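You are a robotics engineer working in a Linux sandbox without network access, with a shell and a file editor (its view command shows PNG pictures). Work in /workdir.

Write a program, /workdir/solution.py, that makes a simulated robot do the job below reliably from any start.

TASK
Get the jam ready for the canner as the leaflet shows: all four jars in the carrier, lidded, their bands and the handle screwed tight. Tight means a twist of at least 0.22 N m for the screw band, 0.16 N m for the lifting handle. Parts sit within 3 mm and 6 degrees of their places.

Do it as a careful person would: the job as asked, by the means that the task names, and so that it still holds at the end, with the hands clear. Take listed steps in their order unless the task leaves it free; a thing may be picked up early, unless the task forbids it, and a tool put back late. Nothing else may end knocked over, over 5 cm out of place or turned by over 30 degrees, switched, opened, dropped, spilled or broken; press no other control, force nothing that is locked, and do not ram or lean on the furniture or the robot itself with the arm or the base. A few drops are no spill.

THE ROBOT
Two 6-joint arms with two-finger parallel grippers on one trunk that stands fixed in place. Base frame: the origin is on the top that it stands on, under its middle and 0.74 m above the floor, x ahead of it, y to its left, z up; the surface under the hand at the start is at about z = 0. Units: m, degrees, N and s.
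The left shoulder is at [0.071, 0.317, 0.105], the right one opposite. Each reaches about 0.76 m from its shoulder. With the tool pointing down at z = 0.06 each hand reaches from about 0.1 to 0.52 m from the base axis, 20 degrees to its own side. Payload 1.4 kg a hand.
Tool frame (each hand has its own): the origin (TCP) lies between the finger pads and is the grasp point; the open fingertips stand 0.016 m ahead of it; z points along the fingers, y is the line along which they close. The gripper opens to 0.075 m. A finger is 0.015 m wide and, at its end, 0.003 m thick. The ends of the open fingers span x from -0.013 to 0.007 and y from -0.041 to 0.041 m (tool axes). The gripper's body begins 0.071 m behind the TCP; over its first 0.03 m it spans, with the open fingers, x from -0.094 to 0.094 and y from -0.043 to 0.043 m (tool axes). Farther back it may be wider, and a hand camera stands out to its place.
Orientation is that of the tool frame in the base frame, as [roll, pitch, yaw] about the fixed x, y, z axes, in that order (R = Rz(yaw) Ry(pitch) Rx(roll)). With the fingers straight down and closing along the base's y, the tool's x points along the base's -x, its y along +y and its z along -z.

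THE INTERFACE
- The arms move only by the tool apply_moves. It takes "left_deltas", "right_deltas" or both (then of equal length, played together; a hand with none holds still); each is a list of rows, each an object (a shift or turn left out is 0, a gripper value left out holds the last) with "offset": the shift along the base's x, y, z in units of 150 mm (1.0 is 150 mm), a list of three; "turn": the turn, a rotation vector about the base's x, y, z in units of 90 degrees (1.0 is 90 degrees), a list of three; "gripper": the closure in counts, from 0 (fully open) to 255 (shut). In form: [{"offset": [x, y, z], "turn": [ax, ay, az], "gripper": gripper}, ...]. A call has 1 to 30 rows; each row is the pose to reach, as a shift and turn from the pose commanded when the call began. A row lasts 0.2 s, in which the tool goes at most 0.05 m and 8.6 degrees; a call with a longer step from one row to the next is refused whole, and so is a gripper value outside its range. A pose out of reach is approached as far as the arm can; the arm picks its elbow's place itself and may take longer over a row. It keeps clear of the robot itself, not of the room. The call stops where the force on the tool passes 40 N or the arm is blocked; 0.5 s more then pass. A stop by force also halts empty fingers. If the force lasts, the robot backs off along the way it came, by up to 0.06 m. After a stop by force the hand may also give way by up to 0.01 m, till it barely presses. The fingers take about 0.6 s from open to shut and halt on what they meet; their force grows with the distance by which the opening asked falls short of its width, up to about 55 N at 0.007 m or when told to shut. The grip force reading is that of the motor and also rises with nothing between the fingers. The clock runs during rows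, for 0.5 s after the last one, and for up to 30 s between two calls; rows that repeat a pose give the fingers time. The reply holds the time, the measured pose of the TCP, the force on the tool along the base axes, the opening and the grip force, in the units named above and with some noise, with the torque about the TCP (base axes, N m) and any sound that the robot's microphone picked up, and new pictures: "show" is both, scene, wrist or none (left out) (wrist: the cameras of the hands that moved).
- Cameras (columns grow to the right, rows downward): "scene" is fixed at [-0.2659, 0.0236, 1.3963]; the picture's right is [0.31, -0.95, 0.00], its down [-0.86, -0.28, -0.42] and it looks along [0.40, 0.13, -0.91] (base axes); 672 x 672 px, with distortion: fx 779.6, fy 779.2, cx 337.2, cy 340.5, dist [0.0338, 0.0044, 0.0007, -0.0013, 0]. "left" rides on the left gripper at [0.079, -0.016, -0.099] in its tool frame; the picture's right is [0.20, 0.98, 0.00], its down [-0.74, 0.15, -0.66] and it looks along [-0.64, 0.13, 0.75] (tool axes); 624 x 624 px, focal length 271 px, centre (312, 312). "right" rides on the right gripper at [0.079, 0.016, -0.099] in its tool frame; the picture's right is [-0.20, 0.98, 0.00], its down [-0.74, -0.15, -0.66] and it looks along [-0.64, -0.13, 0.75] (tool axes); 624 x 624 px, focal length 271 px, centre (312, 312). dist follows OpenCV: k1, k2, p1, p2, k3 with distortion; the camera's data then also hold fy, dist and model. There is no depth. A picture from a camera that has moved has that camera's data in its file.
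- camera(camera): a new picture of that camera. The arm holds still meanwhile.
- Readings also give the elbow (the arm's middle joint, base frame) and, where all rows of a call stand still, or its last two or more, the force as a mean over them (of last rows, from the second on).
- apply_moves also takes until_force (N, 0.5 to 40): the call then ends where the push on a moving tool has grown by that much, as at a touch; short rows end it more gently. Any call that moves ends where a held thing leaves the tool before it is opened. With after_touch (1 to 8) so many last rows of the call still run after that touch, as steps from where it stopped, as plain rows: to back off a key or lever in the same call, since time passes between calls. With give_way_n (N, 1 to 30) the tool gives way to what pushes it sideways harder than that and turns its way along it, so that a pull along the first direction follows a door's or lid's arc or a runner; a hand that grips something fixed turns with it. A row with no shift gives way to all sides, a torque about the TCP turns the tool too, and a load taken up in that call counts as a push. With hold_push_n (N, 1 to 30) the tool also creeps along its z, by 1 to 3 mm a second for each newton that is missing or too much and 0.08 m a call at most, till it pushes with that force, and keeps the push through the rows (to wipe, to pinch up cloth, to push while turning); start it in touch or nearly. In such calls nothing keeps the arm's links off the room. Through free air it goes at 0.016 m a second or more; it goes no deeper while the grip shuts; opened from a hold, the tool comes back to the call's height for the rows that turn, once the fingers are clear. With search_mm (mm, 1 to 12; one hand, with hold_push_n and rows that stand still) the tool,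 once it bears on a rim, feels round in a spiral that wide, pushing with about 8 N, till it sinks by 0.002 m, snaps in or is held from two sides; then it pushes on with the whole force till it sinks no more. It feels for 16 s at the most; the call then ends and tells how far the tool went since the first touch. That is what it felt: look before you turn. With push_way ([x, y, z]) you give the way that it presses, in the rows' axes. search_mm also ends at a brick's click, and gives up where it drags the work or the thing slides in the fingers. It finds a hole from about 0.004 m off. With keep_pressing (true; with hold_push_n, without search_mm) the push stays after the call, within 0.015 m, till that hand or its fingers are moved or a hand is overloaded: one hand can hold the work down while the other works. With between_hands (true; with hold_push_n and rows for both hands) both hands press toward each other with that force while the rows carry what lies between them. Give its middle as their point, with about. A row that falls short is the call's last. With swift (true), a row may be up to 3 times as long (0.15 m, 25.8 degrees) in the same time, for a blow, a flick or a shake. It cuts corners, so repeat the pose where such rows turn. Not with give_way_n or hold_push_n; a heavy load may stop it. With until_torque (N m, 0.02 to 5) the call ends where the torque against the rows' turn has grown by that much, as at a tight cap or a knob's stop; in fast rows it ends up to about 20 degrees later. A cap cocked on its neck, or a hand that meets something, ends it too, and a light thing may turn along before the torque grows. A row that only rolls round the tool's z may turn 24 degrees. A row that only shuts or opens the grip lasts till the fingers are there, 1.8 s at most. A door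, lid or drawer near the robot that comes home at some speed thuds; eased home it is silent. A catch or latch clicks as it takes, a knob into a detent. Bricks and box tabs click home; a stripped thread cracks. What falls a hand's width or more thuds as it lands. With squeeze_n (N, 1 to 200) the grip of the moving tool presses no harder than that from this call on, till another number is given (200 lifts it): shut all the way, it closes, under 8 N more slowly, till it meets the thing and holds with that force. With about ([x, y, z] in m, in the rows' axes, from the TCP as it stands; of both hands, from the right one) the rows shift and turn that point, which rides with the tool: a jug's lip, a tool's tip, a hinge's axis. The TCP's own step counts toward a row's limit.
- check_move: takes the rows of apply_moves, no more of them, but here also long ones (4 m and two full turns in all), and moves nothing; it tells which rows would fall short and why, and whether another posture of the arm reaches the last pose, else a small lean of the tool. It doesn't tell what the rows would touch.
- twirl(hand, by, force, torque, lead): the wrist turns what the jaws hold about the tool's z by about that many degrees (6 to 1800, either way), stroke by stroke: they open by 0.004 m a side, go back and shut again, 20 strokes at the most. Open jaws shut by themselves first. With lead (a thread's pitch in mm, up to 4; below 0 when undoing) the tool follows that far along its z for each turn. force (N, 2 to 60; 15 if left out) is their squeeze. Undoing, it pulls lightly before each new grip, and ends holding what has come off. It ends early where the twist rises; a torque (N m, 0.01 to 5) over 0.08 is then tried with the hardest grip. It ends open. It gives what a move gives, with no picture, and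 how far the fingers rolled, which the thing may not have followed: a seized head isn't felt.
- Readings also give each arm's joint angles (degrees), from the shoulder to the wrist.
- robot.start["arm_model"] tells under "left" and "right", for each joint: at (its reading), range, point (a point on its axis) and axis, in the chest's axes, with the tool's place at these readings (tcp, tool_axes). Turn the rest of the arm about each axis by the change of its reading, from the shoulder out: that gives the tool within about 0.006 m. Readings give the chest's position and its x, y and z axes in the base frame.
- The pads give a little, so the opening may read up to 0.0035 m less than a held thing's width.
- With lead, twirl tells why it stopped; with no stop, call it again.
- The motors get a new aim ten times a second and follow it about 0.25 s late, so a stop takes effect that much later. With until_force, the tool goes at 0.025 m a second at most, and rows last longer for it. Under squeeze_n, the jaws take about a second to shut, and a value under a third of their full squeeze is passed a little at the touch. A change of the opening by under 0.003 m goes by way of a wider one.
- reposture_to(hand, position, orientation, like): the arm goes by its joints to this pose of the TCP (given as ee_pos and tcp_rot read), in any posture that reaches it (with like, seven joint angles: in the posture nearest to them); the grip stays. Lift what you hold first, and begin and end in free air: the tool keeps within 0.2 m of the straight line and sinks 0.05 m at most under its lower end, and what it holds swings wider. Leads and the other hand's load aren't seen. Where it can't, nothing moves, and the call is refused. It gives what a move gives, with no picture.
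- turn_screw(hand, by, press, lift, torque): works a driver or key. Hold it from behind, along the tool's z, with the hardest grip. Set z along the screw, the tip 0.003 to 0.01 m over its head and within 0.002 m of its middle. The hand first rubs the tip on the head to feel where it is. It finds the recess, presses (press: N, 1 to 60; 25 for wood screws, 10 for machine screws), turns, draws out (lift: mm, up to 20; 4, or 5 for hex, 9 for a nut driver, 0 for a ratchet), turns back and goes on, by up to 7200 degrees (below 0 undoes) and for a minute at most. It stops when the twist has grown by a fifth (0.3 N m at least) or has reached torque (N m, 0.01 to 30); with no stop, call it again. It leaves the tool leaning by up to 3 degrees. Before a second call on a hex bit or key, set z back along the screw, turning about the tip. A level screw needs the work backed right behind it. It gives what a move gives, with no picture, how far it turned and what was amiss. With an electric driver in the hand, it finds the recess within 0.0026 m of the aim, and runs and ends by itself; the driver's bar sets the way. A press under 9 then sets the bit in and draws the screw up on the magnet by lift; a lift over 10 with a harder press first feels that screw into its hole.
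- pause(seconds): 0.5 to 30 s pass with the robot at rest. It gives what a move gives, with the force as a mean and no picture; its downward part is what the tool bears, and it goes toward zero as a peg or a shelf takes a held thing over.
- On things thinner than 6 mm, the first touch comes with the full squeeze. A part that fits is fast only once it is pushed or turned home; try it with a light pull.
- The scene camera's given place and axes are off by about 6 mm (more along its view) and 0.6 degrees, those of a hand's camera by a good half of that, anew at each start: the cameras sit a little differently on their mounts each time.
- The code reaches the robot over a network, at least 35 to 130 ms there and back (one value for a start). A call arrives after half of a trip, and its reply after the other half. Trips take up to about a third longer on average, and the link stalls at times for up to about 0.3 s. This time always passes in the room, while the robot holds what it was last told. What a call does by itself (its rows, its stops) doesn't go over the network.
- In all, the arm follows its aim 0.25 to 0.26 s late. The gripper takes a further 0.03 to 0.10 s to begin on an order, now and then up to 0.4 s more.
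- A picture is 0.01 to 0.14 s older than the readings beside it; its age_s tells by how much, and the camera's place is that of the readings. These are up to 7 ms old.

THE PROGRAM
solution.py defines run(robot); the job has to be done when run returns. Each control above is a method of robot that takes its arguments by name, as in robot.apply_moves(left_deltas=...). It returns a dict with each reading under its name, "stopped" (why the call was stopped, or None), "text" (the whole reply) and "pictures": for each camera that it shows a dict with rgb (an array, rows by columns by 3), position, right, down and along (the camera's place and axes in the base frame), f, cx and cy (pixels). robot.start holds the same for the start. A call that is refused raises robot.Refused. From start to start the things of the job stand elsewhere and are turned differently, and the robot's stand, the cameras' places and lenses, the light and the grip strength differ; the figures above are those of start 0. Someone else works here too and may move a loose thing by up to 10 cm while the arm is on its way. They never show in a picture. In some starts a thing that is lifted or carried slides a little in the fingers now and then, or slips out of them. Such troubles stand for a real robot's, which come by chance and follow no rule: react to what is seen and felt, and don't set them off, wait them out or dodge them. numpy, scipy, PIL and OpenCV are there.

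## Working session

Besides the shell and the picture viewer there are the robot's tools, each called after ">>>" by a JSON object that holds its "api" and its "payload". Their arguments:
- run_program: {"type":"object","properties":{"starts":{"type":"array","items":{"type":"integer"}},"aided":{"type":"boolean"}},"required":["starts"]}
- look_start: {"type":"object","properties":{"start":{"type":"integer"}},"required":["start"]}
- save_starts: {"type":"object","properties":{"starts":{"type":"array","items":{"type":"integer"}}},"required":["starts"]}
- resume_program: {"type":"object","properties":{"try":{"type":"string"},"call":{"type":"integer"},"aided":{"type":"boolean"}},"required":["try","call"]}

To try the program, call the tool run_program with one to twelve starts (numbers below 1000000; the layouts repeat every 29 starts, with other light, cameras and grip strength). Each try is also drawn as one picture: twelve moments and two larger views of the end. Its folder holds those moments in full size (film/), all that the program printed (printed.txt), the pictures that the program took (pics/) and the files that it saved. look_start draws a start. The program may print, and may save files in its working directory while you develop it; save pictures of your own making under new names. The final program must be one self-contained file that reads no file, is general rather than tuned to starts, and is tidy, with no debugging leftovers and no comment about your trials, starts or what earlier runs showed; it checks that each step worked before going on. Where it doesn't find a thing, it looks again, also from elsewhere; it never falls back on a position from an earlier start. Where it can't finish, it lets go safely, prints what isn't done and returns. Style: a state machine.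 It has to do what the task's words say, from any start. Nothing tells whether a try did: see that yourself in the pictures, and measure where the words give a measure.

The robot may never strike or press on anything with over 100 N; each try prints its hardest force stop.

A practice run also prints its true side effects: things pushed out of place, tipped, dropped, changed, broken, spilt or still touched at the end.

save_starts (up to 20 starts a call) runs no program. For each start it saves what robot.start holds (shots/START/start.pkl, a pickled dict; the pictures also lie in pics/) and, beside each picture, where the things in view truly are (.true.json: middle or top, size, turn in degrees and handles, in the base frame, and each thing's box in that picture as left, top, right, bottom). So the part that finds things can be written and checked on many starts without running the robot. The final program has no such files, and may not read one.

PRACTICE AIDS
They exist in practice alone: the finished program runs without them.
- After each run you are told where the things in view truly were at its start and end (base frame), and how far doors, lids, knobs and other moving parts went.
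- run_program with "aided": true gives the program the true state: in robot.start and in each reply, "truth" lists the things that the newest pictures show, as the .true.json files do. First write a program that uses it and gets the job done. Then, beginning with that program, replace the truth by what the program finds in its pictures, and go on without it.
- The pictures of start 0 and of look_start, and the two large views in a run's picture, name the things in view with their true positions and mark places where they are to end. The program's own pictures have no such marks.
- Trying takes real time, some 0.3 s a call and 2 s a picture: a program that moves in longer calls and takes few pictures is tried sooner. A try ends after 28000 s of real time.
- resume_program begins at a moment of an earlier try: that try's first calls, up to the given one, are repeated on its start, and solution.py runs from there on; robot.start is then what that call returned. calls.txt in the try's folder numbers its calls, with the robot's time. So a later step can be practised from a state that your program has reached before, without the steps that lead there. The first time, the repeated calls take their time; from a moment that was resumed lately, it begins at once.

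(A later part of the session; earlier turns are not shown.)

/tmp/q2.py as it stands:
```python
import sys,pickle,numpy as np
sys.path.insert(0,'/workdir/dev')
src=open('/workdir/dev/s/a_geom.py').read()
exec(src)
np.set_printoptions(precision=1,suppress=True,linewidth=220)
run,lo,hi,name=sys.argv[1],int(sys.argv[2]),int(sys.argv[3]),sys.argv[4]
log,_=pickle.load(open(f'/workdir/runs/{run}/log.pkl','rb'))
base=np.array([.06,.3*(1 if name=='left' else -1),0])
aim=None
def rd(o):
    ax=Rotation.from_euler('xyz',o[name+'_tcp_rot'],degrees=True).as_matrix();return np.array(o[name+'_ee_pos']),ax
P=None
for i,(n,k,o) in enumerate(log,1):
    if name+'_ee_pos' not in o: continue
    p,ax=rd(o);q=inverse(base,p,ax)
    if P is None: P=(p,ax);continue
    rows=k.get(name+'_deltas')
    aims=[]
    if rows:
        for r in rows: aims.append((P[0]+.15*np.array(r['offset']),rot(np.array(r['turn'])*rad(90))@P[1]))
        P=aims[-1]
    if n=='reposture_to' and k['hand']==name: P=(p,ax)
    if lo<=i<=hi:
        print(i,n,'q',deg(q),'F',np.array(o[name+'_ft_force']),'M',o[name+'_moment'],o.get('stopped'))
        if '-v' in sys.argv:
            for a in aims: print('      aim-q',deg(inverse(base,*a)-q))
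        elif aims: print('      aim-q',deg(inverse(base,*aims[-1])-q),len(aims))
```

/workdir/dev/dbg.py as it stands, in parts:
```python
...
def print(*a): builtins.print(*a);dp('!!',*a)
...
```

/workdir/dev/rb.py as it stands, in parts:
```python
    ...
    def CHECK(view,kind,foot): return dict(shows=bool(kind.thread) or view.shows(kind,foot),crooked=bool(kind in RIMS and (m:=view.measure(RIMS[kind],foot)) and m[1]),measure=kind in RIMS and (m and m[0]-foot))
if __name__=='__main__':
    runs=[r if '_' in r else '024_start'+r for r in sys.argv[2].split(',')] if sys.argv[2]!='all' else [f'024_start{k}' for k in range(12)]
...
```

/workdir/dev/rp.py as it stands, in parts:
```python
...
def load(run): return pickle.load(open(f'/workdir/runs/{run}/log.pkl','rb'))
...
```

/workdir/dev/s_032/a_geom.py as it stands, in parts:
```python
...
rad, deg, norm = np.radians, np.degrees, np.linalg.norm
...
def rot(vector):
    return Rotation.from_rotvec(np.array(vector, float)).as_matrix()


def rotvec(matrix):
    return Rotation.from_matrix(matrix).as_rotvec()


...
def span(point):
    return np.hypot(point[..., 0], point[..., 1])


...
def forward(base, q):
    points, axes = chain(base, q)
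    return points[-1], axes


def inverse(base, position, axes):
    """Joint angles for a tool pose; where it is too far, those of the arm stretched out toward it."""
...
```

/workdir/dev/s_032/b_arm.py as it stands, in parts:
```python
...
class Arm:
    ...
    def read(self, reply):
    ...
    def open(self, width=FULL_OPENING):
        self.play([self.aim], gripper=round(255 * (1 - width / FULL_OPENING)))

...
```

```bash
cd /workdir/dev; cat > /tmp/q5.py <<'P'
import sys,pickle,glob,numpy as np
src=open('/workdir/dev/s/a_geom.py').read()
exec(src)
R=[]
for run in sorted(glob.glob('/workdir/runs/*_start*')):
  try: log,_=pickle.load(open(f'{run}/log.pkl','rb'))
  except Exception as e: continue
  if int(run.split('/')[-1][:3])<22: continue
  if len(log)<200: resumed=True
  for name in ('left','right'):
    base=np.array([.06,.3*(1 if name=='left' else -1),0])
    def rd(o):
        ax=Rotation.from_euler('xyz',o[name+'_tcp_rot'],degrees=True).as_matrix();return np.array(o[name+'_ee_pos']),ax
    P=None;prev=None
    for i,(n,k,o) in enumerate(log,1):
        if name+'_ee_pos' not in o: continue
        p,ax=rd(o)
        if P is None: P=(p,ax);prev=(p,ax);t=o['time'];continue
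        rows=k.get(name+'_deltas')
        if rows:
            P0=P
            st=o.get('stopped');rr=len(rows)
            if st and 'row' in st: rr=int(st.split('row ')[1].split()[0])
            aims=[(P[0]+.15*np.array(r['offset']),rot(np.array(r['turn'])*rad(90))@P[1]) for r in rows[:rr]]
            P=aims[-1]
            if norm(P[0]-p)>.05 and (not st or 'blocked' in st):
                R.append(dict(run=run.split('/')[-1],i=i,name=name,B=bool(st),rr=rr,n=len(rows),a0=inverse(base,*P0),a1=inverse(base,*P),q0=inverse(base,*prev),q1=inverse(base,p,ax),
                  aims=np.array([inverse(base,*a) for a in aims]),F=o[name+'_ft_force'],base=base,dt=o['time']-t))
        if n=='reposture_to' and k['hand']==name or o.get('stopped'): P=(p,ax)
        prev=(p,ax);t=o['time']
pickle.dump(R,open('/tmp/R5.pkl','wb'))
P
python /tmp/q5.py; cat > /tmp/q6.py <<'P'
import pickle
exec(open('/workdir/dev/s/a_geom.py').read())
np.set_printoptions(precision=1,suppress=True,linewidth=250)
R=pickle.load(open('/tmp/R5.pkl','rb'))
for r in R:
    b=r['base'];(pa0,Ra0),(pa1,Ra1),(p0,R0),(p1,R1)=[forward(b,r[k]) for k in('a0','a1','q0','q1')]
    r['d0']=norm(pa0-p0)*1e3;r['d1']=norm(pa1-p1)*1e3;r['an1']=deg(norm(rotvec(Ra1@R1.T)));r['mv']=deg(norm(rotvec(R1@R0.T)));r['r']=span(p1-b)*1e3;r['za']=pa1[2]*1e3
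def show(r): print(r['run'],r['i'],r['name'][0],'B' if r['B'] else 'u',f"{r['rr']}/{r['n']} dt {r['dt']:.1f} r {r['r']:.0f} d {r['d0']:.0f}->{r['d1']:.0f} an {r['an1']:.0f} mv {r['mv']:.0f} za {r['za']:.0f}",'lag',deg(r['a1']-r['q1']),'dq',deg(r['q1']-r['q0']),'da',deg(r['a1']-r['a0']))
if __name__=='__main__':
  for r in R:
    if r['B']: show(r)
  print('ramps')
  for r in sorted([r for r in R if not r['B'] and r['mv']<4 and r['d0']<30 and norm(r['F'])>8],key=lambda r:-r['d1'])[:14]: show(r)
  for r in sorted([r for r in R if not r['B'] and r['mv']<4 and r['d0']<30 and norm(r['F'])>8],key=lambda r:-(r['a1']-r['q1'])[1])[:14]: show(r)
P
python /tmp/q6.py
```

```text
024_start0 250 l B 1/3 dt 0.7 r 366 d 124->126 an 32 mv 3 za 10 lag [ 2.1 13.   5.5 10.9 10.6 -8. ] dq [-0.2 -1.  -0.8 -0.3 -0.7 -0.9] da [-0.1 -2.  -0.1  0.  -0.8 -3.1]
024_start0 448 l B 1/3 dt 0.7 r 420 d 168->172 an 43 mv 2 za 23 lag [ 0.3  8.9  9.3 24.5 -1.3 -3.5] dq [-0.  -0.6 -1.6 -0.2 -0.2 -0.6] da [ 0.2 -1.8 -0.1 -0.9 -1.  -3.1]
024_start0 461 l B 1/3 dt 0.7 r 420 d 168->172 an 43 mv 2 za 22 lag [ 0.5  9.1  9.2 24.7 -1.7 -4.9] dq [-0.1 -0.7 -1.3 -0.4 -0.1 -0.5] da [ 0.2 -1.8 -0.1 -0.9 -1.  -3.1]
024_start10 398 l B 3/3 dt 1.5 r 391 d 156->166 an 44 mv 10 za 24 lag [ 1.7 11.7  8.  24.4  6.  -1.9] dq [ 0.6  0.  -1.5  0.4 -4.4 -9.4] da [ 0.5  0.7 -0.7  1.2 -2.7 -9.5]
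024_start11 292 l B 3/3 dt 1.7 r 403 d 77->100 an 8 mv 9 za -12 lag [ -0.7  11.7   4.8 -11.1  -3.9  -3.5] dq [ 0.2 -0.2 -1.2  1.6 -2.2 -8.6] da [  0.    2.6  -0.2   0.1  -2.6 -10.3]
024_start11 225 r B 3/3 dt 1.6 r 434 d 87->113 an 7 mv 9 za -22 lag [ -0.1  12.7   4.8 -12.   -2.2  -3.9] dq [ 0.  -0.3 -1.5  2.  -2.1 -8.4] da [ -0.    2.7  -0.3   0.4  -2.4 -10.3]
024_start11 361 r B 5/5 dt 1.8 r 495 d 82->163 an 32 mv 1 za -27 lag [ 3.4 13.   6.6 10.2  9.  -3.4] dq [ 0.3  0.1 -0.8  0.2 -0.3 -1.5] da [ 3.7  7.2  1.7  5.3 10.1 -2.6]
024_start11 376 r B 5/5 dt 2.1 r 500 d 3->134 an 25 mv 1 za -16 lag [ 2.6 11.7  5.6  6.4  6.6 -0.9] dq [ 0.1  1.5 -2.4  1.8  0.4  0.3] da [ 3.1 12.7  4.1  8.   6.8  0.1]
024_start11 381 r B 5/5 dt 2.2 r 500 d 2->134 an 25 mv 0 za -19 lag [ 2.6 11.8  5.7  6.3  5.7 -0.5] dq [ 0.2 -0.3  0.9 -0.6  0.2  0. ] da [ 3.  11.6  6.3  6.   5.9 -0.6]
024_start5 229 r B 3/3 dt 1.6 r 417 d 77->102 an 7 mv 9 za -12 lag [ -0.3  11.7   4.9 -11.3   0.7  -4.2] dq [ 0.2 -0.4 -1.4  2.1 -2.8 -9.2] da [  0.1   2.5  -0.3   0.4  -2.4 -10.3]
024_start5 283 r B 5/5 dt 2.0 r 488 d 74->156 an 32 mv 0 za -18 lag [ 3.7 11.6  7.8 11.1  6.4 -2.8] dq [ 0.2  0.7 -1.8  1.3 -0.2 -0.6] da [ 3.6  7.1  1.9  8.1  9.1 -2.3]
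024_start5 289 r B 1/3 dt 0.7 r 490 d 128->131 an 27 mv 2 za -4 lag [ 2.7  8.1  9.7  6.3  4.5 -5.9] dq [-0.4 -1.5  0.  -0.6 -0.4 -0. ] da [-0.2 -3.4  2.9 -2.8 -1.9 -5. ]
024_start5 299 r B 3/3 dt 1.6 r 487 d 150->169 an 36 mv 10 za -17 lag [ 4.  11.2  8.2 14.6  8.1 -5.2] dq [ 0.2 -1.8  0.5 -1.8 -4.3 -9.4] da [ 0.6 -0.3  1.4 -0.8 -2.7 -9.9]
024_start5 311 r B 3/3 dt 1.6 r 486 d 151->168 an 36 mv 11 za -24 lag [ 3.6 12.5  6.8 14.8  9.4 -5.6] dq [ 0.2 -1.1 -0.8 -0.1 -4.8 -9.9] da [ 0.5  2.4 -2.1  1.4 -3.3 -9.6]
024_start7 241 l B 3/3 dt 1.5 r 395 d 110->133 an 29 mv 9 za -6 lag [ 3.1 13.9  5.8  7.4 11.1 -5.4] dq [-0.1 -0.3 -1.6  1.  -2.7 -8.2] da [ 0.1  2.7 -0.1  0.7 -1.7 -9.7]
024_start7 367 l B 3/3 dt 1.5 r 412 d 129->139 an 33 mv 10 za 8 lag [-2.8 11.2  7.4 13.1 -7.5  0.5] dq [  0.6   0.4  -2.8   2.9  -2.5 -10.6] da [  0.3   2.   -2.3   3.   -2.4 -10.6]
026_start5 172 r B 10/10 dt 3.2 r 487 d 5->179 an 46 mv 2 za 40 lag [ 5.1  7.7  8.8 23.1 20.  -5.9] dq [ 0.1  1.6 -2.7  2.5  1.2  0.3] da [ 5.9 10.1  4.8 26.7 21.3 -5.1]
026_start5 177 r B 9/9 dt 2.8 r 485 d 2->177 an 45 mv 1 za 41 lag [ 5.8  7.3  7.1 23.5 19.5 -6.7] dq [ 0.5 -0.6  1.3 -0.7  0.4 -0.5] da [ 6.4  6.4  8.6 22.4 20.1 -7.2]
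026_start5 182 r B 10/10 dt 3.1 r 485 d 4->177 an 45 mv 2 za 39 lag [ 5.6  8.   8.1 22.7 18.7 -6.5] dq [ 0.5  1.6 -2.7  3.   0.4 -0.2] da [ 6.3  9.9  5.  26.4 19.3 -7. ]
026_start5 187 r B 9/9 dt 3.0 r 485 d 3->175 an 44 mv 1 za 31 lag [ 5.7  8.3  7.7 21.3 18.6 -6.8] dq [ 0.5  1.  -1.6  1.9  0.3 -0.4] da [ 6.4  8.7  6.7 22.8 19.3 -7.3]
027_start5 4 r B 7/7 dt 2.5 r 487 d 1->138 an 34 mv 1 za 35 lag [ 3.5  7.4  5.  17.8 13.  -4.4] dq [ 0.3  0.9 -1.5  1.5  0.3 -0.2] da [ 3.8  8.4  3.4 19.1 13.3 -4.6]
027_start5 15 r B 4/4 dt 1.5 r 488 d 164->183 an 40 mv 2 za 18 lag [ 8.3  9.5  5.3  5.6 30.7 -8.1] dq [-0.9 -0.6 -1.4  0.7 -1.1  0.5] da [ 0.7  0.  -1.2 -0.3  2.4 -0.7]
027_start5 33 r B 4/4 dt 1.5 r 492 d 134->153 an 32 mv 1 za 84 lag [  4.4   6.3   1.1 -30.9  19.3  -7.9] dq [-0.3 -0.8  0.5  0.5 -0.5  0.4] da [ 0.6 -2.6  1.2 -4.3  2.  -1. ]
029_start5 11 r B 10/10 dt 3.1 r 486 d 125->163 an 40 mv 1 za 19 lag [ 4.5  9.5  6.6 19.1 15.  -4.5] dq [-0.4  0.1 -1.1 -0.1 -0.4  0.1] da [ 0.9  3.8  0.4  2.9  2.9 -1. ]
029_start5 28 r B 3/3 dt 1.7 r 484 d 125->173 an 44 mv 1 za 40 lag [ 5.4  7.4  7.6 22.2 18.6 -6.1] dq [-0.3 -0.3 -0.3 -0.3 -0.4  0. ] da [ 1.8  2.1  1.8  5.7  5.9 -2. ]
030_start5 14 r B 10/10 dt 3.1 r 486 d 1->169 an 38 mv 2 za 21 lag [ 6.6  8.4  6.7 12.9 23.5 -5.8] dq [ 0.6  1.1 -1.6  1.7  0.7 -0.1] da [ 7.2  9.7  5.  14.6 24.3 -5.6]
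031_start34 515 l B 6/6 dt 2.4 r 450 d 2->136 an 33 mv 1 za 37 lag [ 3.8  6.2  5.9 16.3 14.7 -4.2] dq [ 0.   0.9 -1.3  1.5  0.6  0.1] da [ 3.6  7.3  3.9 18.6 15.6 -3.4]
031_start34 521 l B 3/3 dt 1.7 r 449 d 118->173 an 40 mv 9 za 28 lag [ 6.9  7.1  7.7 17.8 19.9 -9. ] dq [-0.1 -1.4  1.8 -3.3 -2.7 -8.3] da [  3.6   1.5   4.3  -0.7   5.  -13.7]
031_start34 407 r B 6/6 dt 2.4 r 488 d 2->138 an 33 mv 1 za 34 lag [ 4.1  6.9  5.3 17.  13.1 -3.8] dq [ 0.4  1.2 -2.   2.1  0.4 -0. ] da [ 4.5  7.9  3.4 19.3 13.9 -2.9]
031_start34 413 r B 3/3 dt 1.7 r 487 d 119->175 an 41 mv 9 za 28 lag [ 7.3  7.6  6.4 18.3 19.5 -8.5] dq [-0.2 -1.9  2.6 -4.  -2.4 -8.9] da [  3.7   0.9   4.8  -1.5   5.7 -13.7]
031_start34 419 r B 3/3 dt 1.7 r 486 d 117->169 an 39 mv 10 za 33 lag [ 6.9  7.2  6.7 17.2 18.4 -8. ] dq [-0.3 -2.6  3.9 -4.7 -2.3 -9.1] da [  3.6  -1.3   6.6  -2.8   5.2 -13.6]
031_start34 439 r B 3/3 dt 1.7 r 487 d 112->164 an 38 mv 9 za 32 lag [ 6.5  7.1  6.7 16.7 17.4 -7.9] dq [-0.2 -2.6  4.  -4.8 -2.3 -8.8] da [  3.5  -1.1   6.6  -2.4   4.4 -13.5]
032_start69 536 l B 6/6 dt 2.2 r 485 d 2->148 an 34 mv 1 za 25 lag [ 4.5  7.1  5.3 16.9 15.2 -4.4] dq [ 0.3  1.3 -2.2  2.2  0.5  0.4] da [ 4.9  8.3  3.1 19.1 16.2 -3.3]
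032_start69 543 l B 3/3 dt 1.7 r 485 d 135->183 an 40 mv 9 za 17 lag [ 7.9  7.4  6.7 16.6 20.5 -9.5] dq [ 0.3 -2.1  3.  -4.6 -3.8 -8.1] da [  4.   -0.7   4.   -2.2   3.7 -13. ]
032_start69 549 l B 5/5 dt 2.2 r 486 d 3->135 an 31 mv 1 za 27 lag [ 3.8  6.3  4.9 15.5 13.9 -3.8] dq [ 0.3  0.8 -1.3  1.5  0.4  0.2] da [ 4.3  7.   3.8 17.2 14.5 -3.3]
032_start69 556 l B 3/3 dt 1.6 r 485 d 119->174 an 38 mv 9 za 16 lag [ 7.   7.1  6.8 16.  18.9 -8.8] dq [ 0.5 -1.3  2.1 -3.4 -4.2 -8.2] da [  3.9   1.5   4.1  -1.    2.9 -12.1]
032_start69 562 l B 5/5 dt 2.1 r 485 d 4->125 an 29 mv 1 za 30 lag [ 3.6  6.   4.1 14.3 12.8 -3.6] dq [ 0.4  0.6 -1.1  1.3  0.2  0.4] da [ 4.1  6.7  3.  16.1 13.5 -2.8]
032_start69 569 l B 3/3 dt 1.6 r 486 d 111->164 an 36 mv 9 za 15 lag [ 6.2  6.7  6.2 15.3 17.7 -8.4] dq [ 0.8 -1.7  2.8 -3.9 -4.8 -8.1] da [  4.   -0.1   4.8  -0.6   1.9 -12.6]
032_start69 384 r B 3/3 dt 1.7 r 498 d 157->179 an 40 mv 10 za 16 lag [ -6.5   7.8   6.1  11.5 -27.4   5.7] dq [  1.4  -0.8   0.1  -0.9  -4.4 -10.6] da [ 0.9 -0.3  1.6  5.5 -4.5 -9.7]
032_start69 397 r B 3/3 dt 1.6 r 497 d 162->187 an 43 mv 10 za 11 lag [ -6.1   9.2   6.8  17.2 -24.6   4.2] dq [  1.6   0.5  -2.2   1.1  -5.2 -10.5] da [ 1.1  2.6 -1.2  7.8 -3.9 -9.7]
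032_start69 410 r B 3/3 dt 1.6 r 498 d 160->184 an 42 mv 10 za 7 lag [ -5.7   9.1   6.8  17.2 -23.2   4. ] dq [  1.4   0.4  -2.    1.1  -5.  -10.5] da [ 1.2  2.4 -1.2  7.6 -3.9 -9.7]
032_start69 423 r B 3/3 dt 1.6 r 499 d 155->180 an 41 mv 10 za 9 lag [ -5.6   8.9   6.8  17.1 -21.7   3.9] dq [  1.5   0.5  -2.2   1.   -5.3 -10.3] da [ 1.2  2.6 -1.2  7.3 -3.9 -9.6]
032_start69 436 r B 3/3 dt 1.8 r 499 d 150->178 an 40 mv 10 za 8 lag [ -5.3   9.    6.7  17.  -20.8   3.6] dq [  1.6   0.4  -2.1   0.9  -5.3 -10.5] da [ 1.1  2.8 -1.   7.1 -3.9 -9.6]
032_start69 449 r B 3/3 dt 1.6 r 499 d 143->170 an 38 mv 10 za 8 lag [ -4.9   8.6   6.4  16.2 -19.8   3.7] dq [  1.4   0.8  -2.6   1.5  -5.3 -10.3] da [ 1.1  2.8 -0.9  6.7 -4.  -9.7]
032_start69 462 r B 3/3 dt 1.7 r 501 d 137->164 an 37 mv 10 za 10 lag [ -4.6   8.1   5.9  16.  -18.7   3.1] dq [ 1.3  0.6 -2.1  0.9 -4.9 -9.9] da [ 1.1  2.6 -0.9  6.4 -4.1 -9.7]
032_start69 476 r B 3/3 dt 1.6 r 499 d 146->163 an 38 mv 10 za 15 lag [ -4.    8.    6.   19.2 -15.8   2.8] dq [  1.2   0.2  -1.6   0.9  -5.  -10.2] da [ 1.3  1.1 -0.8  5.8 -3.4 -9.8]
ramps
030_start5 39 r u 10/10 dt 2.6 r 481 d 4->156 an 37 mv 4 za 21 lag [ 5.7  8.1  5.6 13.1 22.6 -5.6] dq [ 1.1  1.3 -0.4  1.4  2.3 -0.1] da [ 7.1  9.6  4.5 15.1 25.3 -5.3]
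026_start5 46 r u 10/10 dt 2.6 r 407 d 5->152 an 41 mv 4 za 50 lag [ 3.7  7.   8.1 19.1 20.7 -5.2] dq [ 0.7  1.6 -0.7  1.9  1.9 -0.3] da [ 4.9  9.4  5.9 21.9 22.8 -5.2]
026_start5 32 r u 10/10 dt 2.5 r 406 d 4->152 an 41 mv 4 za 52 lag [ 3.9  6.7  8.  19.  21.2 -5. ] dq [ 0.8  2.1 -0.9  2.1  1.7  0. ] da [ 5.3  9.6  5.8 22.1 22.8 -4.5]
030_start5 4 r u 5/5 dt 1.5 r 483 d 2->151 an 33 mv 2 za 15 lag [ 5.8  8.2  5.2  7.3 23.9 -5.6] dq [ 0.8  0.1  1.5 -0.8  1.9 -0.4] da [ 6.5  8.5  6.7  6.4 25.4 -7.1]
026_start5 119 l u 10/10 dt 2.5 r 367 d 6->149 an 40 mv 3 za 62 lag [ 3.8  5.9  7.1 20.5 20.6 -5.9] dq [ 0.8  0.9  0.4  1.1  1.8 -0. ] da [ 5.   7.5  8.  21.3 21.8 -4.8]
026_start5 105 l u 10/10 dt 2.6 r 368 d 6->148 an 40 mv 4 za 62 lag [ 4.   5.9  7.2 19.8 20.6 -6.1] dq [ 0.8  1.8 -0.5  1.8  1.8 -0.1] da [ 5.1  8.3  7.1 21.3 21.7 -4.9]
030_start5 19 r u 5/5 dt 1.6 r 484 d 4->146 an 32 mv 3 za 21 lag [ 5.9  7.6  4.6  8.3 22.4 -6.4] dq [ 1.   0.8  0.2  0.4  1.6 -1.2] da [ 7.2  8.6  4.9  8.6 24.4 -8.3]
024_start0 453 l u 6/6 dt 1.8 r 415 d 2->136 an 35 mv 4 za 20 lag [-0.1  8.8  7.9 17.8 -3.4 -1.6] dq [-0.1  2.3 -1.   2.5 -0.3  1.1] da [-0.1 10.9  7.  20.7 -3.8 -0. ]
032_start69 542 l u 5/5 dt 1.6 r 480 d 1->135 an 30 mv 2 za 20 lag [ 4.2  6.   5.7 14.2 13.  -4.6] dq [ 0.4  0.3  0.5  0.9  0.9 -0.3] da [ 4.6  6.3  6.2 15.  14.1 -5. ]
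030_start5 29 r u 5/5 dt 1.6 r 485 d 4->133 an 29 mv 3 za 16 lag [ 4.8  7.4  4.8  7.4 19.1 -4.5] dq [ 1.1  0.8  0.1  0.4  1.8 -0.3] da [ 6.2  8.6  4.6  7.9 21.5 -4.5]
024_start0 466 l u 6/6 dt 1.8 r 416 d 2->133 an 34 mv 3 za 20 lag [-0.3  8.5  7.5 17.6 -3.3 -1.3] dq [-0.   2.  -0.7  2.2 -0.3  0.7] da [-0.1 10.4  7.  19.9 -3.6 -0.1]
029_start5 4 r u 14/14 dt 3.4 r 483 d 1->130 an 32 mv 3 za 35 lag [ 3.2  6.6  5.2 16.6 12.9 -3.5] dq [ 0.6  1.8 -1.8  2.7  1.4 -0.1] da [ 3.8  8.4  3.4 19.2 14.  -3.8]
024_start5 288 r u 5/5 dt 1.5 r 487 d 3->128 an 26 mv 3 za -15 lag [ 2.6 10.   6.8  8.5  6.  -0.9] dq [ 0.7  2.  -0.4  1.1  0.9  0.8] da [ 3.5 11.9  7.   9.5  7.1  0.3]
031_start22 474 l u 5/5 dt 1.6 r 437 d 3->127 an 32 mv 2 za 40 lag [ 3.6  5.9  5.5 16.  13.3 -5.3] dq [ 0.3  0.8 -0.1  1.3  0.9 -0.7] da [ 4.   7.1  4.7 17.3 14.  -6.7]
024_start11 366 r u 5/5 dt 1.7 r 497 d 3->127 an 24 mv 3 za -20 lag [ 2.8 10.1  6.9  5.5  5.6 -0.8] dq [ 0.8  2.3 -1.4  1.7  0.5  0.7] da [ 3.7 12.6  5.3  8.   6.3  0.7]
024_start5 288 r u 5/5 dt 1.5 r 487 d 3->128 an 26 mv 3 za -15 lag [ 2.6 10.   6.8  8.5  6.  -0.9] dq [ 0.7  2.  -0.4  1.1  0.9  0.8] da [ 3.5 11.9  7.   9.5  7.1  0.3]
024_start5 294 r u 5/5 dt 1.7 r 487 d 2->126 an 26 mv 3 za -14 lag [ 2.6  9.6  6.9  8.   5.1 -1. ] dq [ 0.7  1.8 -0.3  1.   0.6  0.2] da [ 3.4 11.4  6.9  8.9  5.8 -1. ]
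024_start11 230 r u 5/5 dt 1.6 r 438 d 1->95 an 3 mv 1 za -7 lag [ -0.5   9.5   4.2 -14.4  -0.3   3.7] dq [ 0.   1.2  0.6 -1.  -0.1  0.4] da [ -0.3  10.4   5.3 -15.6  -0.6   4.7]
024_start5 304 r u 6/6 dt 1.7 r 487 d 2->125 an 25 mv 3 za -15 lag [ 2.4  9.4  6.8  8.6  4.7 -0.5] dq [0.6 1.7 0.9 0.1 0.9 0.4] da [ 3.3 11.4  7.1  9.5  5.7  0.6]
024_start10 403 l u 6/6 dt 1.8 r 389 d 3->125 an 34 mv 3 za 28 lag [ 0.6  9.   7.6 16.6  0.7 -1.3] dq [ 0.1  1.6 -0.7  2.6  1.   1.1] da [ 1.  10.5  7.3 19.4  1.4 -0.2]
024_start7 372 l u 5/5 dt 1.8 r 409 d 1->105 an 22 mv 2 za 6 lag [ -2.6   8.8   5.6   3.2 -13.7   0.8] dq [-0.5  0.9  1.2 -0.  -1.1  0.5] da [ -3.    9.3   7.6   2.7 -14.9   1.6]
024_start0 453 l u 6/6 dt 1.8 r 415 d 2->136 an 35 mv 4 za 20 lag [-0.1  8.8  7.9 17.8 -3.4 -1.6] dq [-0.1  2.3 -1.   2.5 -0.3  1.1] da [-0.1 10.9  7.  20.7 -3.8 -0. ]
024_start10 329 l u 5/5 dt 1.6 r 375 d 2->110 an 27 mv 3 za 18 lag [ -1.5   8.7   7.3   7.9 -12.5  -0.2] dq [-0.2  1.2 -0.2  1.6 -0.6  0.2] da [ -2.   10.2   6.6  10.5 -12.1   0.5]
024_start0 466 l u 6/6 dt 1.8 r 416 d 2->133 an 34 mv 3 za 20 lag [-0.3  8.5  7.5 17.6 -3.3 -1.3] dq [-0.   2.  -0.7  2.2 -0.3  0.7] da [-0.1 10.4  7.  19.9 -3.6 -0.1]
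024_start11 297 l u 5/5 dt 1.6 r 402 d 0->84 an 4 mv 1 za 5 lag [ -0.6   8.4   4.1 -13.3  -3.3   3.1] dq [-0.3  1.9 -1.3  0.5 -0.4  0.5] da [ -0.9  10.2   3.  -13.   -3.8   4.4]
024_start7 246 l u 5/5 dt 1.6 r 395 d 2->93 an 17 mv 2 za 6 lag [2.4 8.4 6.2 0.2 8.6 0.1] dq [0.4 1.6 0.4 0.1 0.7 0.9] da [ 3.1 10.3  6.1  0.5  9.   1.1]
030_start5 4 r u 5/5 dt 1.5 r 483 d 2->151 an 33 mv 2 za 15 lag [ 5.8  8.2  5.2  7.3 23.9 -5.6] dq [ 0.8  0.1  1.5 -0.8  1.9 -0.4] da [ 6.5  8.5  6.7  6.4 25.4 -7.1]
024_start5 234 r u 5/5 dt 1.9 r 420 d 2->79 an 4 mv 1 za 8 lag [ -0.2   8.2   3.3 -12.7   0.4   3.5] dq [-0.   1.9 -0.2 -0.9  0.1  0.8] da [ -0.1  10.    3.3 -14.    0.4   4.8]
```

```bash
cd /workdir/dev; python /tmp/q2.py 032_start69 376 478 right | grep -v "aim-q" | awk '{print}' | cut -c1-150 | grep -v reposture; sed -n 167,186p ../runs/032_start69/out.txt | cut -c1-200
```

```text
376 apply_moves q [28.9 44.3 51.  68.5 25.8 62. ] F [-3.2 -1.2 -0.7] M [0.0, -0.03, -0.02] None
377 apply_moves q [29.1 44.2 51.5 68.5 26.  62.4] F [1.1 1.1 0.5] M [0.0, 0.03, 0.01] None
378 apply_moves q [28.7 45.7 49.5 69.6 25.2 63.5] F [-16.6  -0.8  18.2] M [0.09, 0.54, -0.09] None
379 apply_moves q [28.8 40.3 59.6 59.9 22.7 54.2] F [-16.8   2.7  24.6] M [-0.04, 1.21, 0.2] None
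380 apply_moves q [29.2 37.  65.7 53.2 19.4 43.6] F [-16.2   6.3  23.6] M [0.2, 1.06, 0.2] None
381 apply_moves q [29.9 34.5 70.3 48.  15.2 33.4] F [-14.4   9.3  23.1] M [0.37, 0.97, 0.21] None
382 apply_moves q [30.8 32.9 73.1 44.7 10.2 23.3] F [-13.9  11.7  23. ] M [0.58, 0.92, 0.22] None
383 apply_moves q [31.7 32.1 74.8 43.1  5.3 13.8] F [-11.5  14.6  21.9] M [0.7, 0.6, 0.24] None
384 apply_moves q [33.  31.3 74.9 42.2  0.9  3.3] F [-0.6  0.7  3.1] M [-0.1, 0.01, -0.06] stopped in row 3 (right hand): the arm was blocked; the com
387 apply_moves q [33.2 31.2 74.9 42.1  1.1  3.2] F [-0.3 -0.1 -0.2] M [0.01, -0.02, 0.0] None
388 apply_moves q [28.8 44.1 51.4 68.7 25.9 62.8] F [-5.8 -1.5 -2. ] M [0.03, -0.05, -0.05] None
389 apply_moves q [28.9 44.1 51.1 69.4 26.2 63.3] F [-1.2 -0.8  0.9] M [-0.04, 0.08, 0.01] None
390 apply_moves q [28.7 45.9 48.5 70.5 25.3 63.7] F [-16.3  -3.4  15.3] M [0.09, 0.59, 0.0] None
391 apply_moves q [28.7 40.7 58.5 61.  22.9 54.3] F [-14.7   2.9  24.5] M [0.06, 1.19, 0.16] None
392 apply_moves q [29.3 37.3 64.6 54.2 19.1 43.1] F [-14.8   5.2  24. ] M [0.29, 1.15, 0.19] None
393 apply_moves q [29.9 35.  68.7 49.7 15.2 33.5] F [-14.1   8.2  23.9] M [0.46, 0.93, 0.22] None
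394 apply_moves q [30.6 32.6 73.  45.  10.4 23.2] F [-12.2  10.6  21.9] M [0.58, 0.83, 0.25] None
395 apply_moves q [31.6 32.1 74.2 43.9  5.5 14.1] F [-11.8  13.3  21.8] M [0.67, 0.64, 0.31] None
396 apply_moves q [32.5 31.8 74.8 43.7  0.7  5.2] F [-8.2 15.  23.4] M [0.72, 0.48, 0.47] None
397 apply_moves q [34.1 32.2 72.6 44.8 -4.5 -5.3] F [-1.9  0.1  4.4] M [-0.18, 0.04, -0.04] stopped in row 3 (right hand): the arm was blocked; the co
400 apply_moves q [34.3 32.2 72.5 44.6 -4.4 -5.4] F [-0.1  0.6 -0.2] M [-0.02, -0.01, -0.03] None
401 apply_moves q [28.8 44.1 51.4 68.1 26.  62.2] F [-4.3 -2.  -1.7] M [-0.01, -0.06, -0.02] None
402 apply_moves q [28.9 44.2 51.6 68.5 26.2 62.7] F [0.1 0.  0. ] M [0.03, -0.02, 0.04] None
403 apply_moves q [28.6 45.3 50.5 68.8 25.5 63.5] F [-13.5  -0.2  14.7] M [0.09, 0.57, -0.07] None
404 apply_moves q [28.7 40.4 59.8 59.6 23.3 54.7] F [-13.    2.3  23.6] M [-0.01, 1.35, 0.37] None
405 apply_moves q [29.3 36.9 66.  52.8 19.6 44.2] F [-13.    5.3  22.9] M [0.28, 1.42, 0.4] None
406 apply_moves q [29.8 34.7 70.1 48.1 15.6 34.2] F [-12.5   8.   23. ] M [0.33, 0.97, 0.41] None
407 apply_moves q [30.7 33.1 72.9 44.7 10.7 24.3] F [-11.8  10.7  23.3] M [0.54, 0.85, 0.41] None
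408 apply_moves q [31.7 32.3 74.6 43.1  5.5 14.7] F [-10.4  11.5  23. ] M [0.66, 0.54, 0.41] None
409 apply_moves q [32.7 32.  75.2 42.9  0.2  5.3] F [-7.2 13.3 22.9] M [0.7, 0.45, 0.46] None
410 apply_moves q [34.1 32.4 73.1 43.9 -4.8 -5.3] F [-1.3  0.3  4.2] M [-0.14, 0.02, -0.03] stopped in row 3 (right hand): the arm was blocked; the co
413 apply_moves q [34.3 32.3 73.  43.8 -4.6 -5.3] F [1.1 0.7 0.5] M [0.02, 0.03, 0.01] None
414 apply_moves q [28.8 44.2 51.4 68.7 26.2 63.1] F [-5.1 -1.2 -2.3] M [-0.01, -0.05, -0.01] None
415 apply_moves q [29.  44.2 51.2 69.  26.2 63.4] F [3.  1.5 2.3] M [-0.06, 0.07, 0.04] None
416 apply_moves q [28.6 45.7 49.2 69.9 25.4 63.8] F [-10.5   1.2  15.4] M [0.04, 0.59, -0.06] None
417 apply_moves q [28.7 40.7 58.5 60.6 23.2 54.7] F [-11.7   2.7  22.8] M [0.08, 1.23, 0.33] None
418 apply_moves q [29.2 37.  65.4 53.2 19.7 43.9] F [-13.5   4.4  22.1] M [0.25, 1.11, 0.4] None
419 apply_moves q [29.9 34.9 69.2 48.8 15.6 34.2] F [-11.9   7.2  21.4] M [0.45, 0.87, 0.37] None
420 apply_moves q [30.8 33.1 72.3 45.2 10.5 24.2] F [-11.2   9.6  22.5] M [0.5, 0.78, 0.43] None
421 apply_moves q [31.8 32.2 74.3 43.4  5.2 14.2] F [-10.6  11.5  21.9] M [0.72, 0.5, 0.35] None
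422 apply_moves q [32.7 31.9 74.8 43.3  0.1  4.8] F [-6.3 14.2 22.1] M [0.62, 0.49, 0.44] None
423 apply_moves q [34.3 32.4 72.6 44.3 -5.2 -5.5] F [-1.9  1.5  5.2] M [-0.15, 0.07, -0.09] stopped in row 3 (right hand): the arm was blocked; the co
426 apply_moves q [34.4 32.3 72.5 44.2 -5.  -5.4] F [0.9 0.6 0.2] M [-0.03, 0.01, 0.0] None
427 apply_moves q [28.8 44.2 51.2 69.1 25.9 63.2] F [-4.5 -2.3 -1.3] M [-0.03, -0.04, -0.02] None
428 apply_moves q [29.  44.2 50.9 69.4 26.1 63.5] F [3.2 1.  2.3] M [-0.07, 0.05, 0.02] None
429 apply_moves q [28.7 45.8 48.7 70.3 25.3 63.8] F [-12.8  -0.6  13.4] M [-0.06, 0.78, 0.04] None
430 apply_moves q [28.6 40.5 58.7 60.5 23.3 54. ] F [-10.9   2.5  21.9] M [0.05, 1.32, 0.29] None
431 apply_moves q [29.1 37.4 64.3 54.3 20.  44.2] F [-11.3   4.6  20.9] M [0.35, 1.08, 0.35] None
432 apply_moves q [29.9 34.8 68.9 49.1 15.4 33.5] F [-10.8   6.3  21.5] M [0.4, 0.99, 0.39] None
433 apply_moves q [30.7 33.3 71.7 45.9 10.8 24.1] F [-10.4   9.   20.6] M [0.63, 0.68, 0.36] None
434 apply_moves q [31.7 32.2 73.8 43.6  5.4 14.2] F [-8.8 10.9 21. ] M [0.67, 0.6, 0.39] None
435 apply_moves q [32.7 32.  74.4 43.6  0.3  5. ] F [-6.3 13.2 22. ] M [0.64, 0.57, 0.42] None
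436 apply_moves q [34.2 32.4 72.4 44.5 -5.  -5.5] F [-0.2  0.5  3.5] M [-0.06, 0.07, -0.09] stopped in row 3 (right hand): the arm was blocked; the co
439 apply_moves q [34.3 32.4 72.1 44.6 -4.7 -5.6] F [0.8 0.9 0.8] M [0.01, 0.01, -0.04] None
440 apply_moves q [28.7 44.4 51.1 68.  25.9 62.1] F [-4.5 -1.2 -1.1] M [-0.05, -0.04, -0.02] None
441 apply_moves q [28.8 44.5 50.7 68.9 26.2 62.5] F [1.7 0.4 1.6] M [-0.07, 0.01, 0.0] None
442 apply_moves q [28.6 45.5 49.8 69.3 25.6 63.7] F [-11.8  -0.8  12. ] M [0.06, 0.64, -0.05] None
443 apply_moves q [28.7 40.7 58.7 60.4 23.2 54.3] F [-10.5   2.6  21.3] M [-0.07, 1.42, 0.32] None
444 apply_moves q [29.1 37.3 64.8 53.7 19.9 43.8] F [-10.    5.   19.8] M [0.1, 1.22, 0.28] None
445 apply_moves q [29.9 34.9 69.2 48.7 15.6 33.7] F [-10.    7.   20.6] M [0.25, 1.2, 0.41] None
446 apply_moves q [30.7 33.3 72.  45.4 10.7 23.9] F [-9.8  8.3 19.9] M [0.48, 0.75, 0.38] None
447 apply_moves q [31.7 32.2 74.1 43.1  5.5 14.3] F [-8.  11.3 19.6] M [0.47, 0.73, 0.36] None
448 apply_moves q [32.7 31.8 75.  42.8  0.   4.3] F [-6.2 13.2 21.8] M [0.56, 0.61, 0.36] None
449 apply_moves q [34.1 32.6 72.5 44.3 -5.3 -6. ] F [-1.3  0.6  4. ] M [-0.14, 0.09, -0.09] stopped in row 3 (right hand): the arm was blocked; the co
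452 apply_moves q [34.3 32.6 72.3 44.3 -5.1 -5.9] F [-0.5  0.7  0.2] M [0.01, -0.01, 0.01] None
453 apply_moves q [28.8 44.2 51.4 67.9 26.  62. ] F [-4.3 -1.9 -0.7] M [-0.01, -0.04, -0.04] None
454 apply_moves q [28.9 44.3 51.2 68.5 26.2 62.3] F [2.2 1.6 2.3] M [-0.03, 0.08, 0.03] None
455 apply_moves q [28.6 45.8 49.  69.7 25.7 63.3] F [-11.7  -1.6  12.4] M [0.06, 0.47, -0.04] None
456 apply_moves q [28.8 40.6 58.8 60.1 23.4 54.3] F [-10.4   2.4  19.2] M [0.14, 1.12, 0.28] None
457 apply_moves q [29.3 37.5 64.5 53.7 19.7 43.8] F [-9.7  5.3 19.7] M [0.2, 0.97, 0.28] None
458 apply_moves q [30.  35.  69.  48.5 15.3 33.5] F [-9.2  6.8 19.1] M [0.31, 0.89, 0.31] None
459 apply_moves q [30.9 33.2 72.2 44.9 10.4 23.5] F [-8.   9.3 20. ] M [0.4, 0.86, 0.31] None
460 apply_moves q [31.8 32.3 73.9 42.9  5.2 14.1] F [-7.  10.  19.2] M [0.6, 0.45, 0.32] None
461 apply_moves q [32.8 32.1 74.7 42.9 -0.3  4.4] F [-4.2 12.2 19.5] M [0.57, 0.63, 0.38] None
462 apply_moves q [34.2 32.6 72.5 43.7 -5.3 -5.5] F [-0.4  0.8  3.8] M [-0.12, 0.03, -0.05] stopped in row 3 (right hand): the arm was blocked; the co
465 apply_moves q [34.3 32.4 72.7 43.5 -5.1 -5.6] F [1.1 0.9 1. ] M [0.01, 0.0, 0.03] None
466 apply_moves q [28.8 44.3 51.2 68.2 26.  62.1] F [-4.9 -2.  -0.8] M [0.0, -0.03, -0.03] None
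467 apply_moves q [28.8 44.4 50.9 68.7 26.1 62.8] F [-1.2 -0.7  0.8] M [-0.01, -0.02, 0.03] None
468 apply_moves q [28.6 45.9 48.9 69.9 25.5 63.7] F [-13.3  -2.3  10. ] M [0.08, 0.41, -0.1] None
469 apply_moves q [28.8 40.6 58.6 60.4 23.  54.1] F [-8.8  2.4 18.3] M [0.04, 1.16, 0.28] None
470 apply_moves q [29.3 37.1 65.1 53.2 19.6 43.4] F [-9.5  4.1 16.2] M [0.25, 1.11, 0.25] None
471 apply_moves q [29.9 35.  68.9 48.8 15.5 33.6] F [-8.1  7.  18.8] M [0.35, 0.84, 0.35] None
472 apply_moves q [30.8 33.3 71.9 45.3 10.5 23.8] F [-7.8  9.6 17.8] M [0.42, 0.74, 0.36] None
473 apply_moves q [31.8 32.4 73.6 43.4  5.1 13.9] F [-6.1 10.  16.9] M [0.57, 0.54, 0.3] None
474 apply_moves q [32.8 32.1 74.1 43.3 -0.3  4.3] F [-4.4 11.2 16.8] M [0.53, 0.47, 0.29] None
475 apply_moves q [33.9 33.  72.9 44.9 -5.6 -5.2] F [-5.2 10.2 19. ] M [0.69, 0.11, 0.33] None
476 apply_moves q [ 35.1  33.2  71.3  45.7 -10.6 -15.5] F [0.2 0.9 4.1] M [-0.12, 0.12, -0.06] stopped in row 3 (right hand): the arm was blocked; the
[344 849s] choose === band right lean 29 from [ 466.5 -245.6] r410 roll 0 to 3 [477.7 -26.6] r499 roll 0 stroke [ 70. -70.  60. -20.] -22 cost 3.1
[347 860s] approach seen-true [ 1.5  1.5 -0.5]
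     settle [-0.4 -0.5 -0. ] -> [-0.4 -0.5 -0. ] [-0.   0.3  0.2] 0
     settle [-0.4  0.   0.4] -> [-0.4  0.   0.4] [-0.1 -0.2  0.1] 0
[349 864s] grasp 
[350 866s] lift w 0.0506 grip [-0.   0.1  9.2] tilt [-0.  -0.2] sd [0.6 0.2 1. ] held True abs [ 1.7 -0.9 -0.3] truetilt 0
[352 872s] carry w 0.0506 grip [-0.1  0.2  9. ] tilt [-0.3  0. ] sd [0.5 0.2 0.9] held True REL [0.2 0.  0.6] dots True car True truetilt 0
     settle [-0.6 -0.3  1.3] -> [-0.6 -0.3  1.3] [-0.1 -0.1 -0.2] 0
[355 877s] place off [-0.8 -1.1 -1.4] F [2.8 1.9 4.5] -> engage
[357 882s] engage turned 0 w 0.0501 
[361 893s] screw turned 140 w 0.0501 [0 21/2 M-0.11 z-6] [140 18/5 M0.09 z-7]
[361 893s] tug None
[364 901s] regrip turned 140 w 0.0502 
[368 911s] screw turned 280 w 0.0502 [140 20/0 M-0.06 z-6] [280 18/4 M0.05 z-8]
[368 911s] tug None
[371 919s] regrip turned 280 w 0.0504 
[374 926s] screw turned 350 w 0.0502 [280 19/3 M-0.07 z-5] [350 18/2 M0.10 z-7]
[374 926s] tug None
[377 931s] regrip turned 350 w 0.0502 
    text 384 ['stops so far: 1', 'stopped in row 3 (right hand): the arm was blocked; the commanded pose is now the measured one']
```

```bash
cd /workdir/dev; ls -lt --time-style=+%H:%M | head -70 | awk '{print $6,$7,$5}' | tr '\n' ';'; echo; cat tw.py | head -60; ls ../runs | tr '\n' ' '
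```

```text
  ;20:57 s_032 4096;20:56 mock.py 3262;20:52 p_h3.py 674;20:44 runs2.txt 222;20:44 dbg.py 8487;20:44 rs.py 2033;20:44 rb.py 4851;20:44 s_032pre 4096;20:40 p_hd.py 2587;20:31 p_tilt.py 490;20:31 runs.txt 210;20:27 p_prior.py 750;20:24 draw.sh 378;20:24 p_draw.py 1389;19:06 s_031 4096;18:53 p_j.py 487;18:46 s_031pre 4096;18:41 t26.py 1664;18:40 t25.py 1649;18:39 p_held.py 1680;18:37 p_h2.py 2083;18:35 t24.py 994;18:35 t23.py 1108;18:27 held.sh 352;18:22 p_dbg.py 729;18:22 p_sag.py 651;18:12 t22.py 2180;18:03 s_030 4096;17:58 t21.py 1769;17:57 t20.py 1590;17:45 xr.py 89740;17:45 y.py 857;17:32 t19.py 1218;16:36 res.sh 279;16:36 p2.py 5649;16:35 t18.py 589;16:35 t17.py 774;16:35 p1.py 6650;16:35 s_024 4096;16:30 t16.py 297;16:29 t15.py 1282;16:20 t14.py 1469;15:13 mock2.py 3193;15:11 pl1.py 1710;15:10 build.sh 466;15:10 x.py 20;15:09 s_023 4096;15:04 t13.py 963;15:03 t12.py 926;15:03 s 4096;15:02 t11.py 1655;15:02 t10.py 542;15:00 t9.py 818;15:00 rp.py 1128;13:45 t8.py 620;13:41 t7.py 1043;13:26 t6.py 2344;13:18 t5.py 683;13:17 vs.py 853;13:10 t4.py 206;13:10 t3.py 1223;13:09 t2.py 1102;12:43 ed.py 284;12:42 t1.py 349;12:25 w3.py 1262;12:24 w2.py 1487;12:23 w1.py 1656;12:17 c5.py 1390;12:17 obs.pkl 1156397;
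STATE=[0.0]*15+[0.00204,-0.002884,-0.009216,0.012987,-0.012972,0.008251,-0.0011,-0.000766,-0.001247,0.001563,-0.000273,-0.000752,-0.004327,0.00224,0,0.28101,-0.19199,1.86759]
KP=np.array([80,80,80,10,10,10.])
def jac(a,q):
    P0,R0=a.pose(q)
    return np.stack([np.r_[a.pose(q+1e-5*v)[0]-P0,rotvec(a.pose(q+1e-5*v)[1]@R0.T)]/1e-5 for v in np.eye(6)],1)
class Tw:
    def __init__(s,r,a,Q,z,off,roll): s.r,s.a,s.Q,s.z,s.off,s.roll=r,a,Q,z,off,roll;s.W=np.zeros(6)
    def go(s,roll,W=None,n=None,step=3,**k):
        a=s.a;W=s.W if W is None else np.array(W,float);n=n or int(abs(roll-s.roll)/step)+1;A=[];prev=a.q+a.play
        for t in np.arange(1,n+1)/n:
            R=a.attitude(s.Q,s.roll+(roll-s.roll)*t);q=a.joints(at(s.Q,s.z)-R@s.off,R)
            way=np.sign(q-prev)*(abs(q-prev)>rad(.02))*(roll!=s.roll)*(t*n>1.5);prev=q
            A.append(q+jac(a,q).T@(s.W+(W-s.W)*t)/KP+way*FRICTION_LAG)
        s.roll=roll;s.W=W
        return s.r.play(a,A,**k)
def pick(r,a,name,P,z,sq,roll=0,high=.115,tol=(.001,.001,.0015)):
    P=at(P,0);R=a.attitude(P,roll)
    r.line(a,at(P,high),R,grip=0);r.line(a,at(P,z+.03),R,step=.02);r.settle(a,at(P,z+.03),R,tol=(.0015,.0015,.005))
    r.line(a,at(P,z),R,step=.008);r.settle(a,at(P,z),R,tol=tol)
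    r.tell(a,name,P,'at')
    r.jaws(a,squeeze=sq,show='wrist');r.tell(a,name,P,'grip')
    r.line(a,at(P,high),R,step=.015,hold=3,show='wrist');c=r.tell(a,name,P,'lift');p,R=a.pose();return R.T@(c-p)
def put(r,a,name,P,zc,off,gap,roll=0,high=.115,more=()):
    P=at(P,0);R=a.attitude(P,roll);T=at(P,zc)-R@off
    r.line(a,at(T,high),R);r.line(a,T+UP*(gap+.005),R,step=.01);r.settle(a,T+UP*(gap+.005),R,tol=(.0008,.0008,.003));r.play(a,[a.aim],show='wrist');r.tell(a,name,P,'hover',more)
    r.line(a,T-UP*.004,R,step=.004,show='wrist');r.tell(a,name,P,'down',more)
    return T,R
003_start2 004_start2 005_start2 006_start2 007_start1 007_start19 007_start2 008_start16 008_start2 008_start27 009_start1 009_start19 010_start19 011_start19 012_start19 013_start19 014_start19 015_start19 016_start19 017_start0 017_start13 017_start16 017_start17 017_start21 017_start3 017_start38 017_start4 017_start5 017_start8 018_start0 018_start19 019_start0 019_start19 020_start0 020_start19 021_start0 022_start0 022_start19 023_start0 023_start19 024_start0 024_start1 024_start10 024_start11 024_start2 024_start3 024_start4 024_start5 024_start6 024_start7 024_start8 024_start9 025_start5 026_start5 027_start5 028_start5 029_start5 030_start5 031_start12 031_start14 031_start15 031_start16 031_start17 031_start18 031_start20 031_start22 031_start23 031_start24 031_start34 031_start36 032_start12 032_start60 032_start62 032_start66 032_start69 032_start71 032_start74 032_start76 032_start77 032_start79 032_start83 032_start86 
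```

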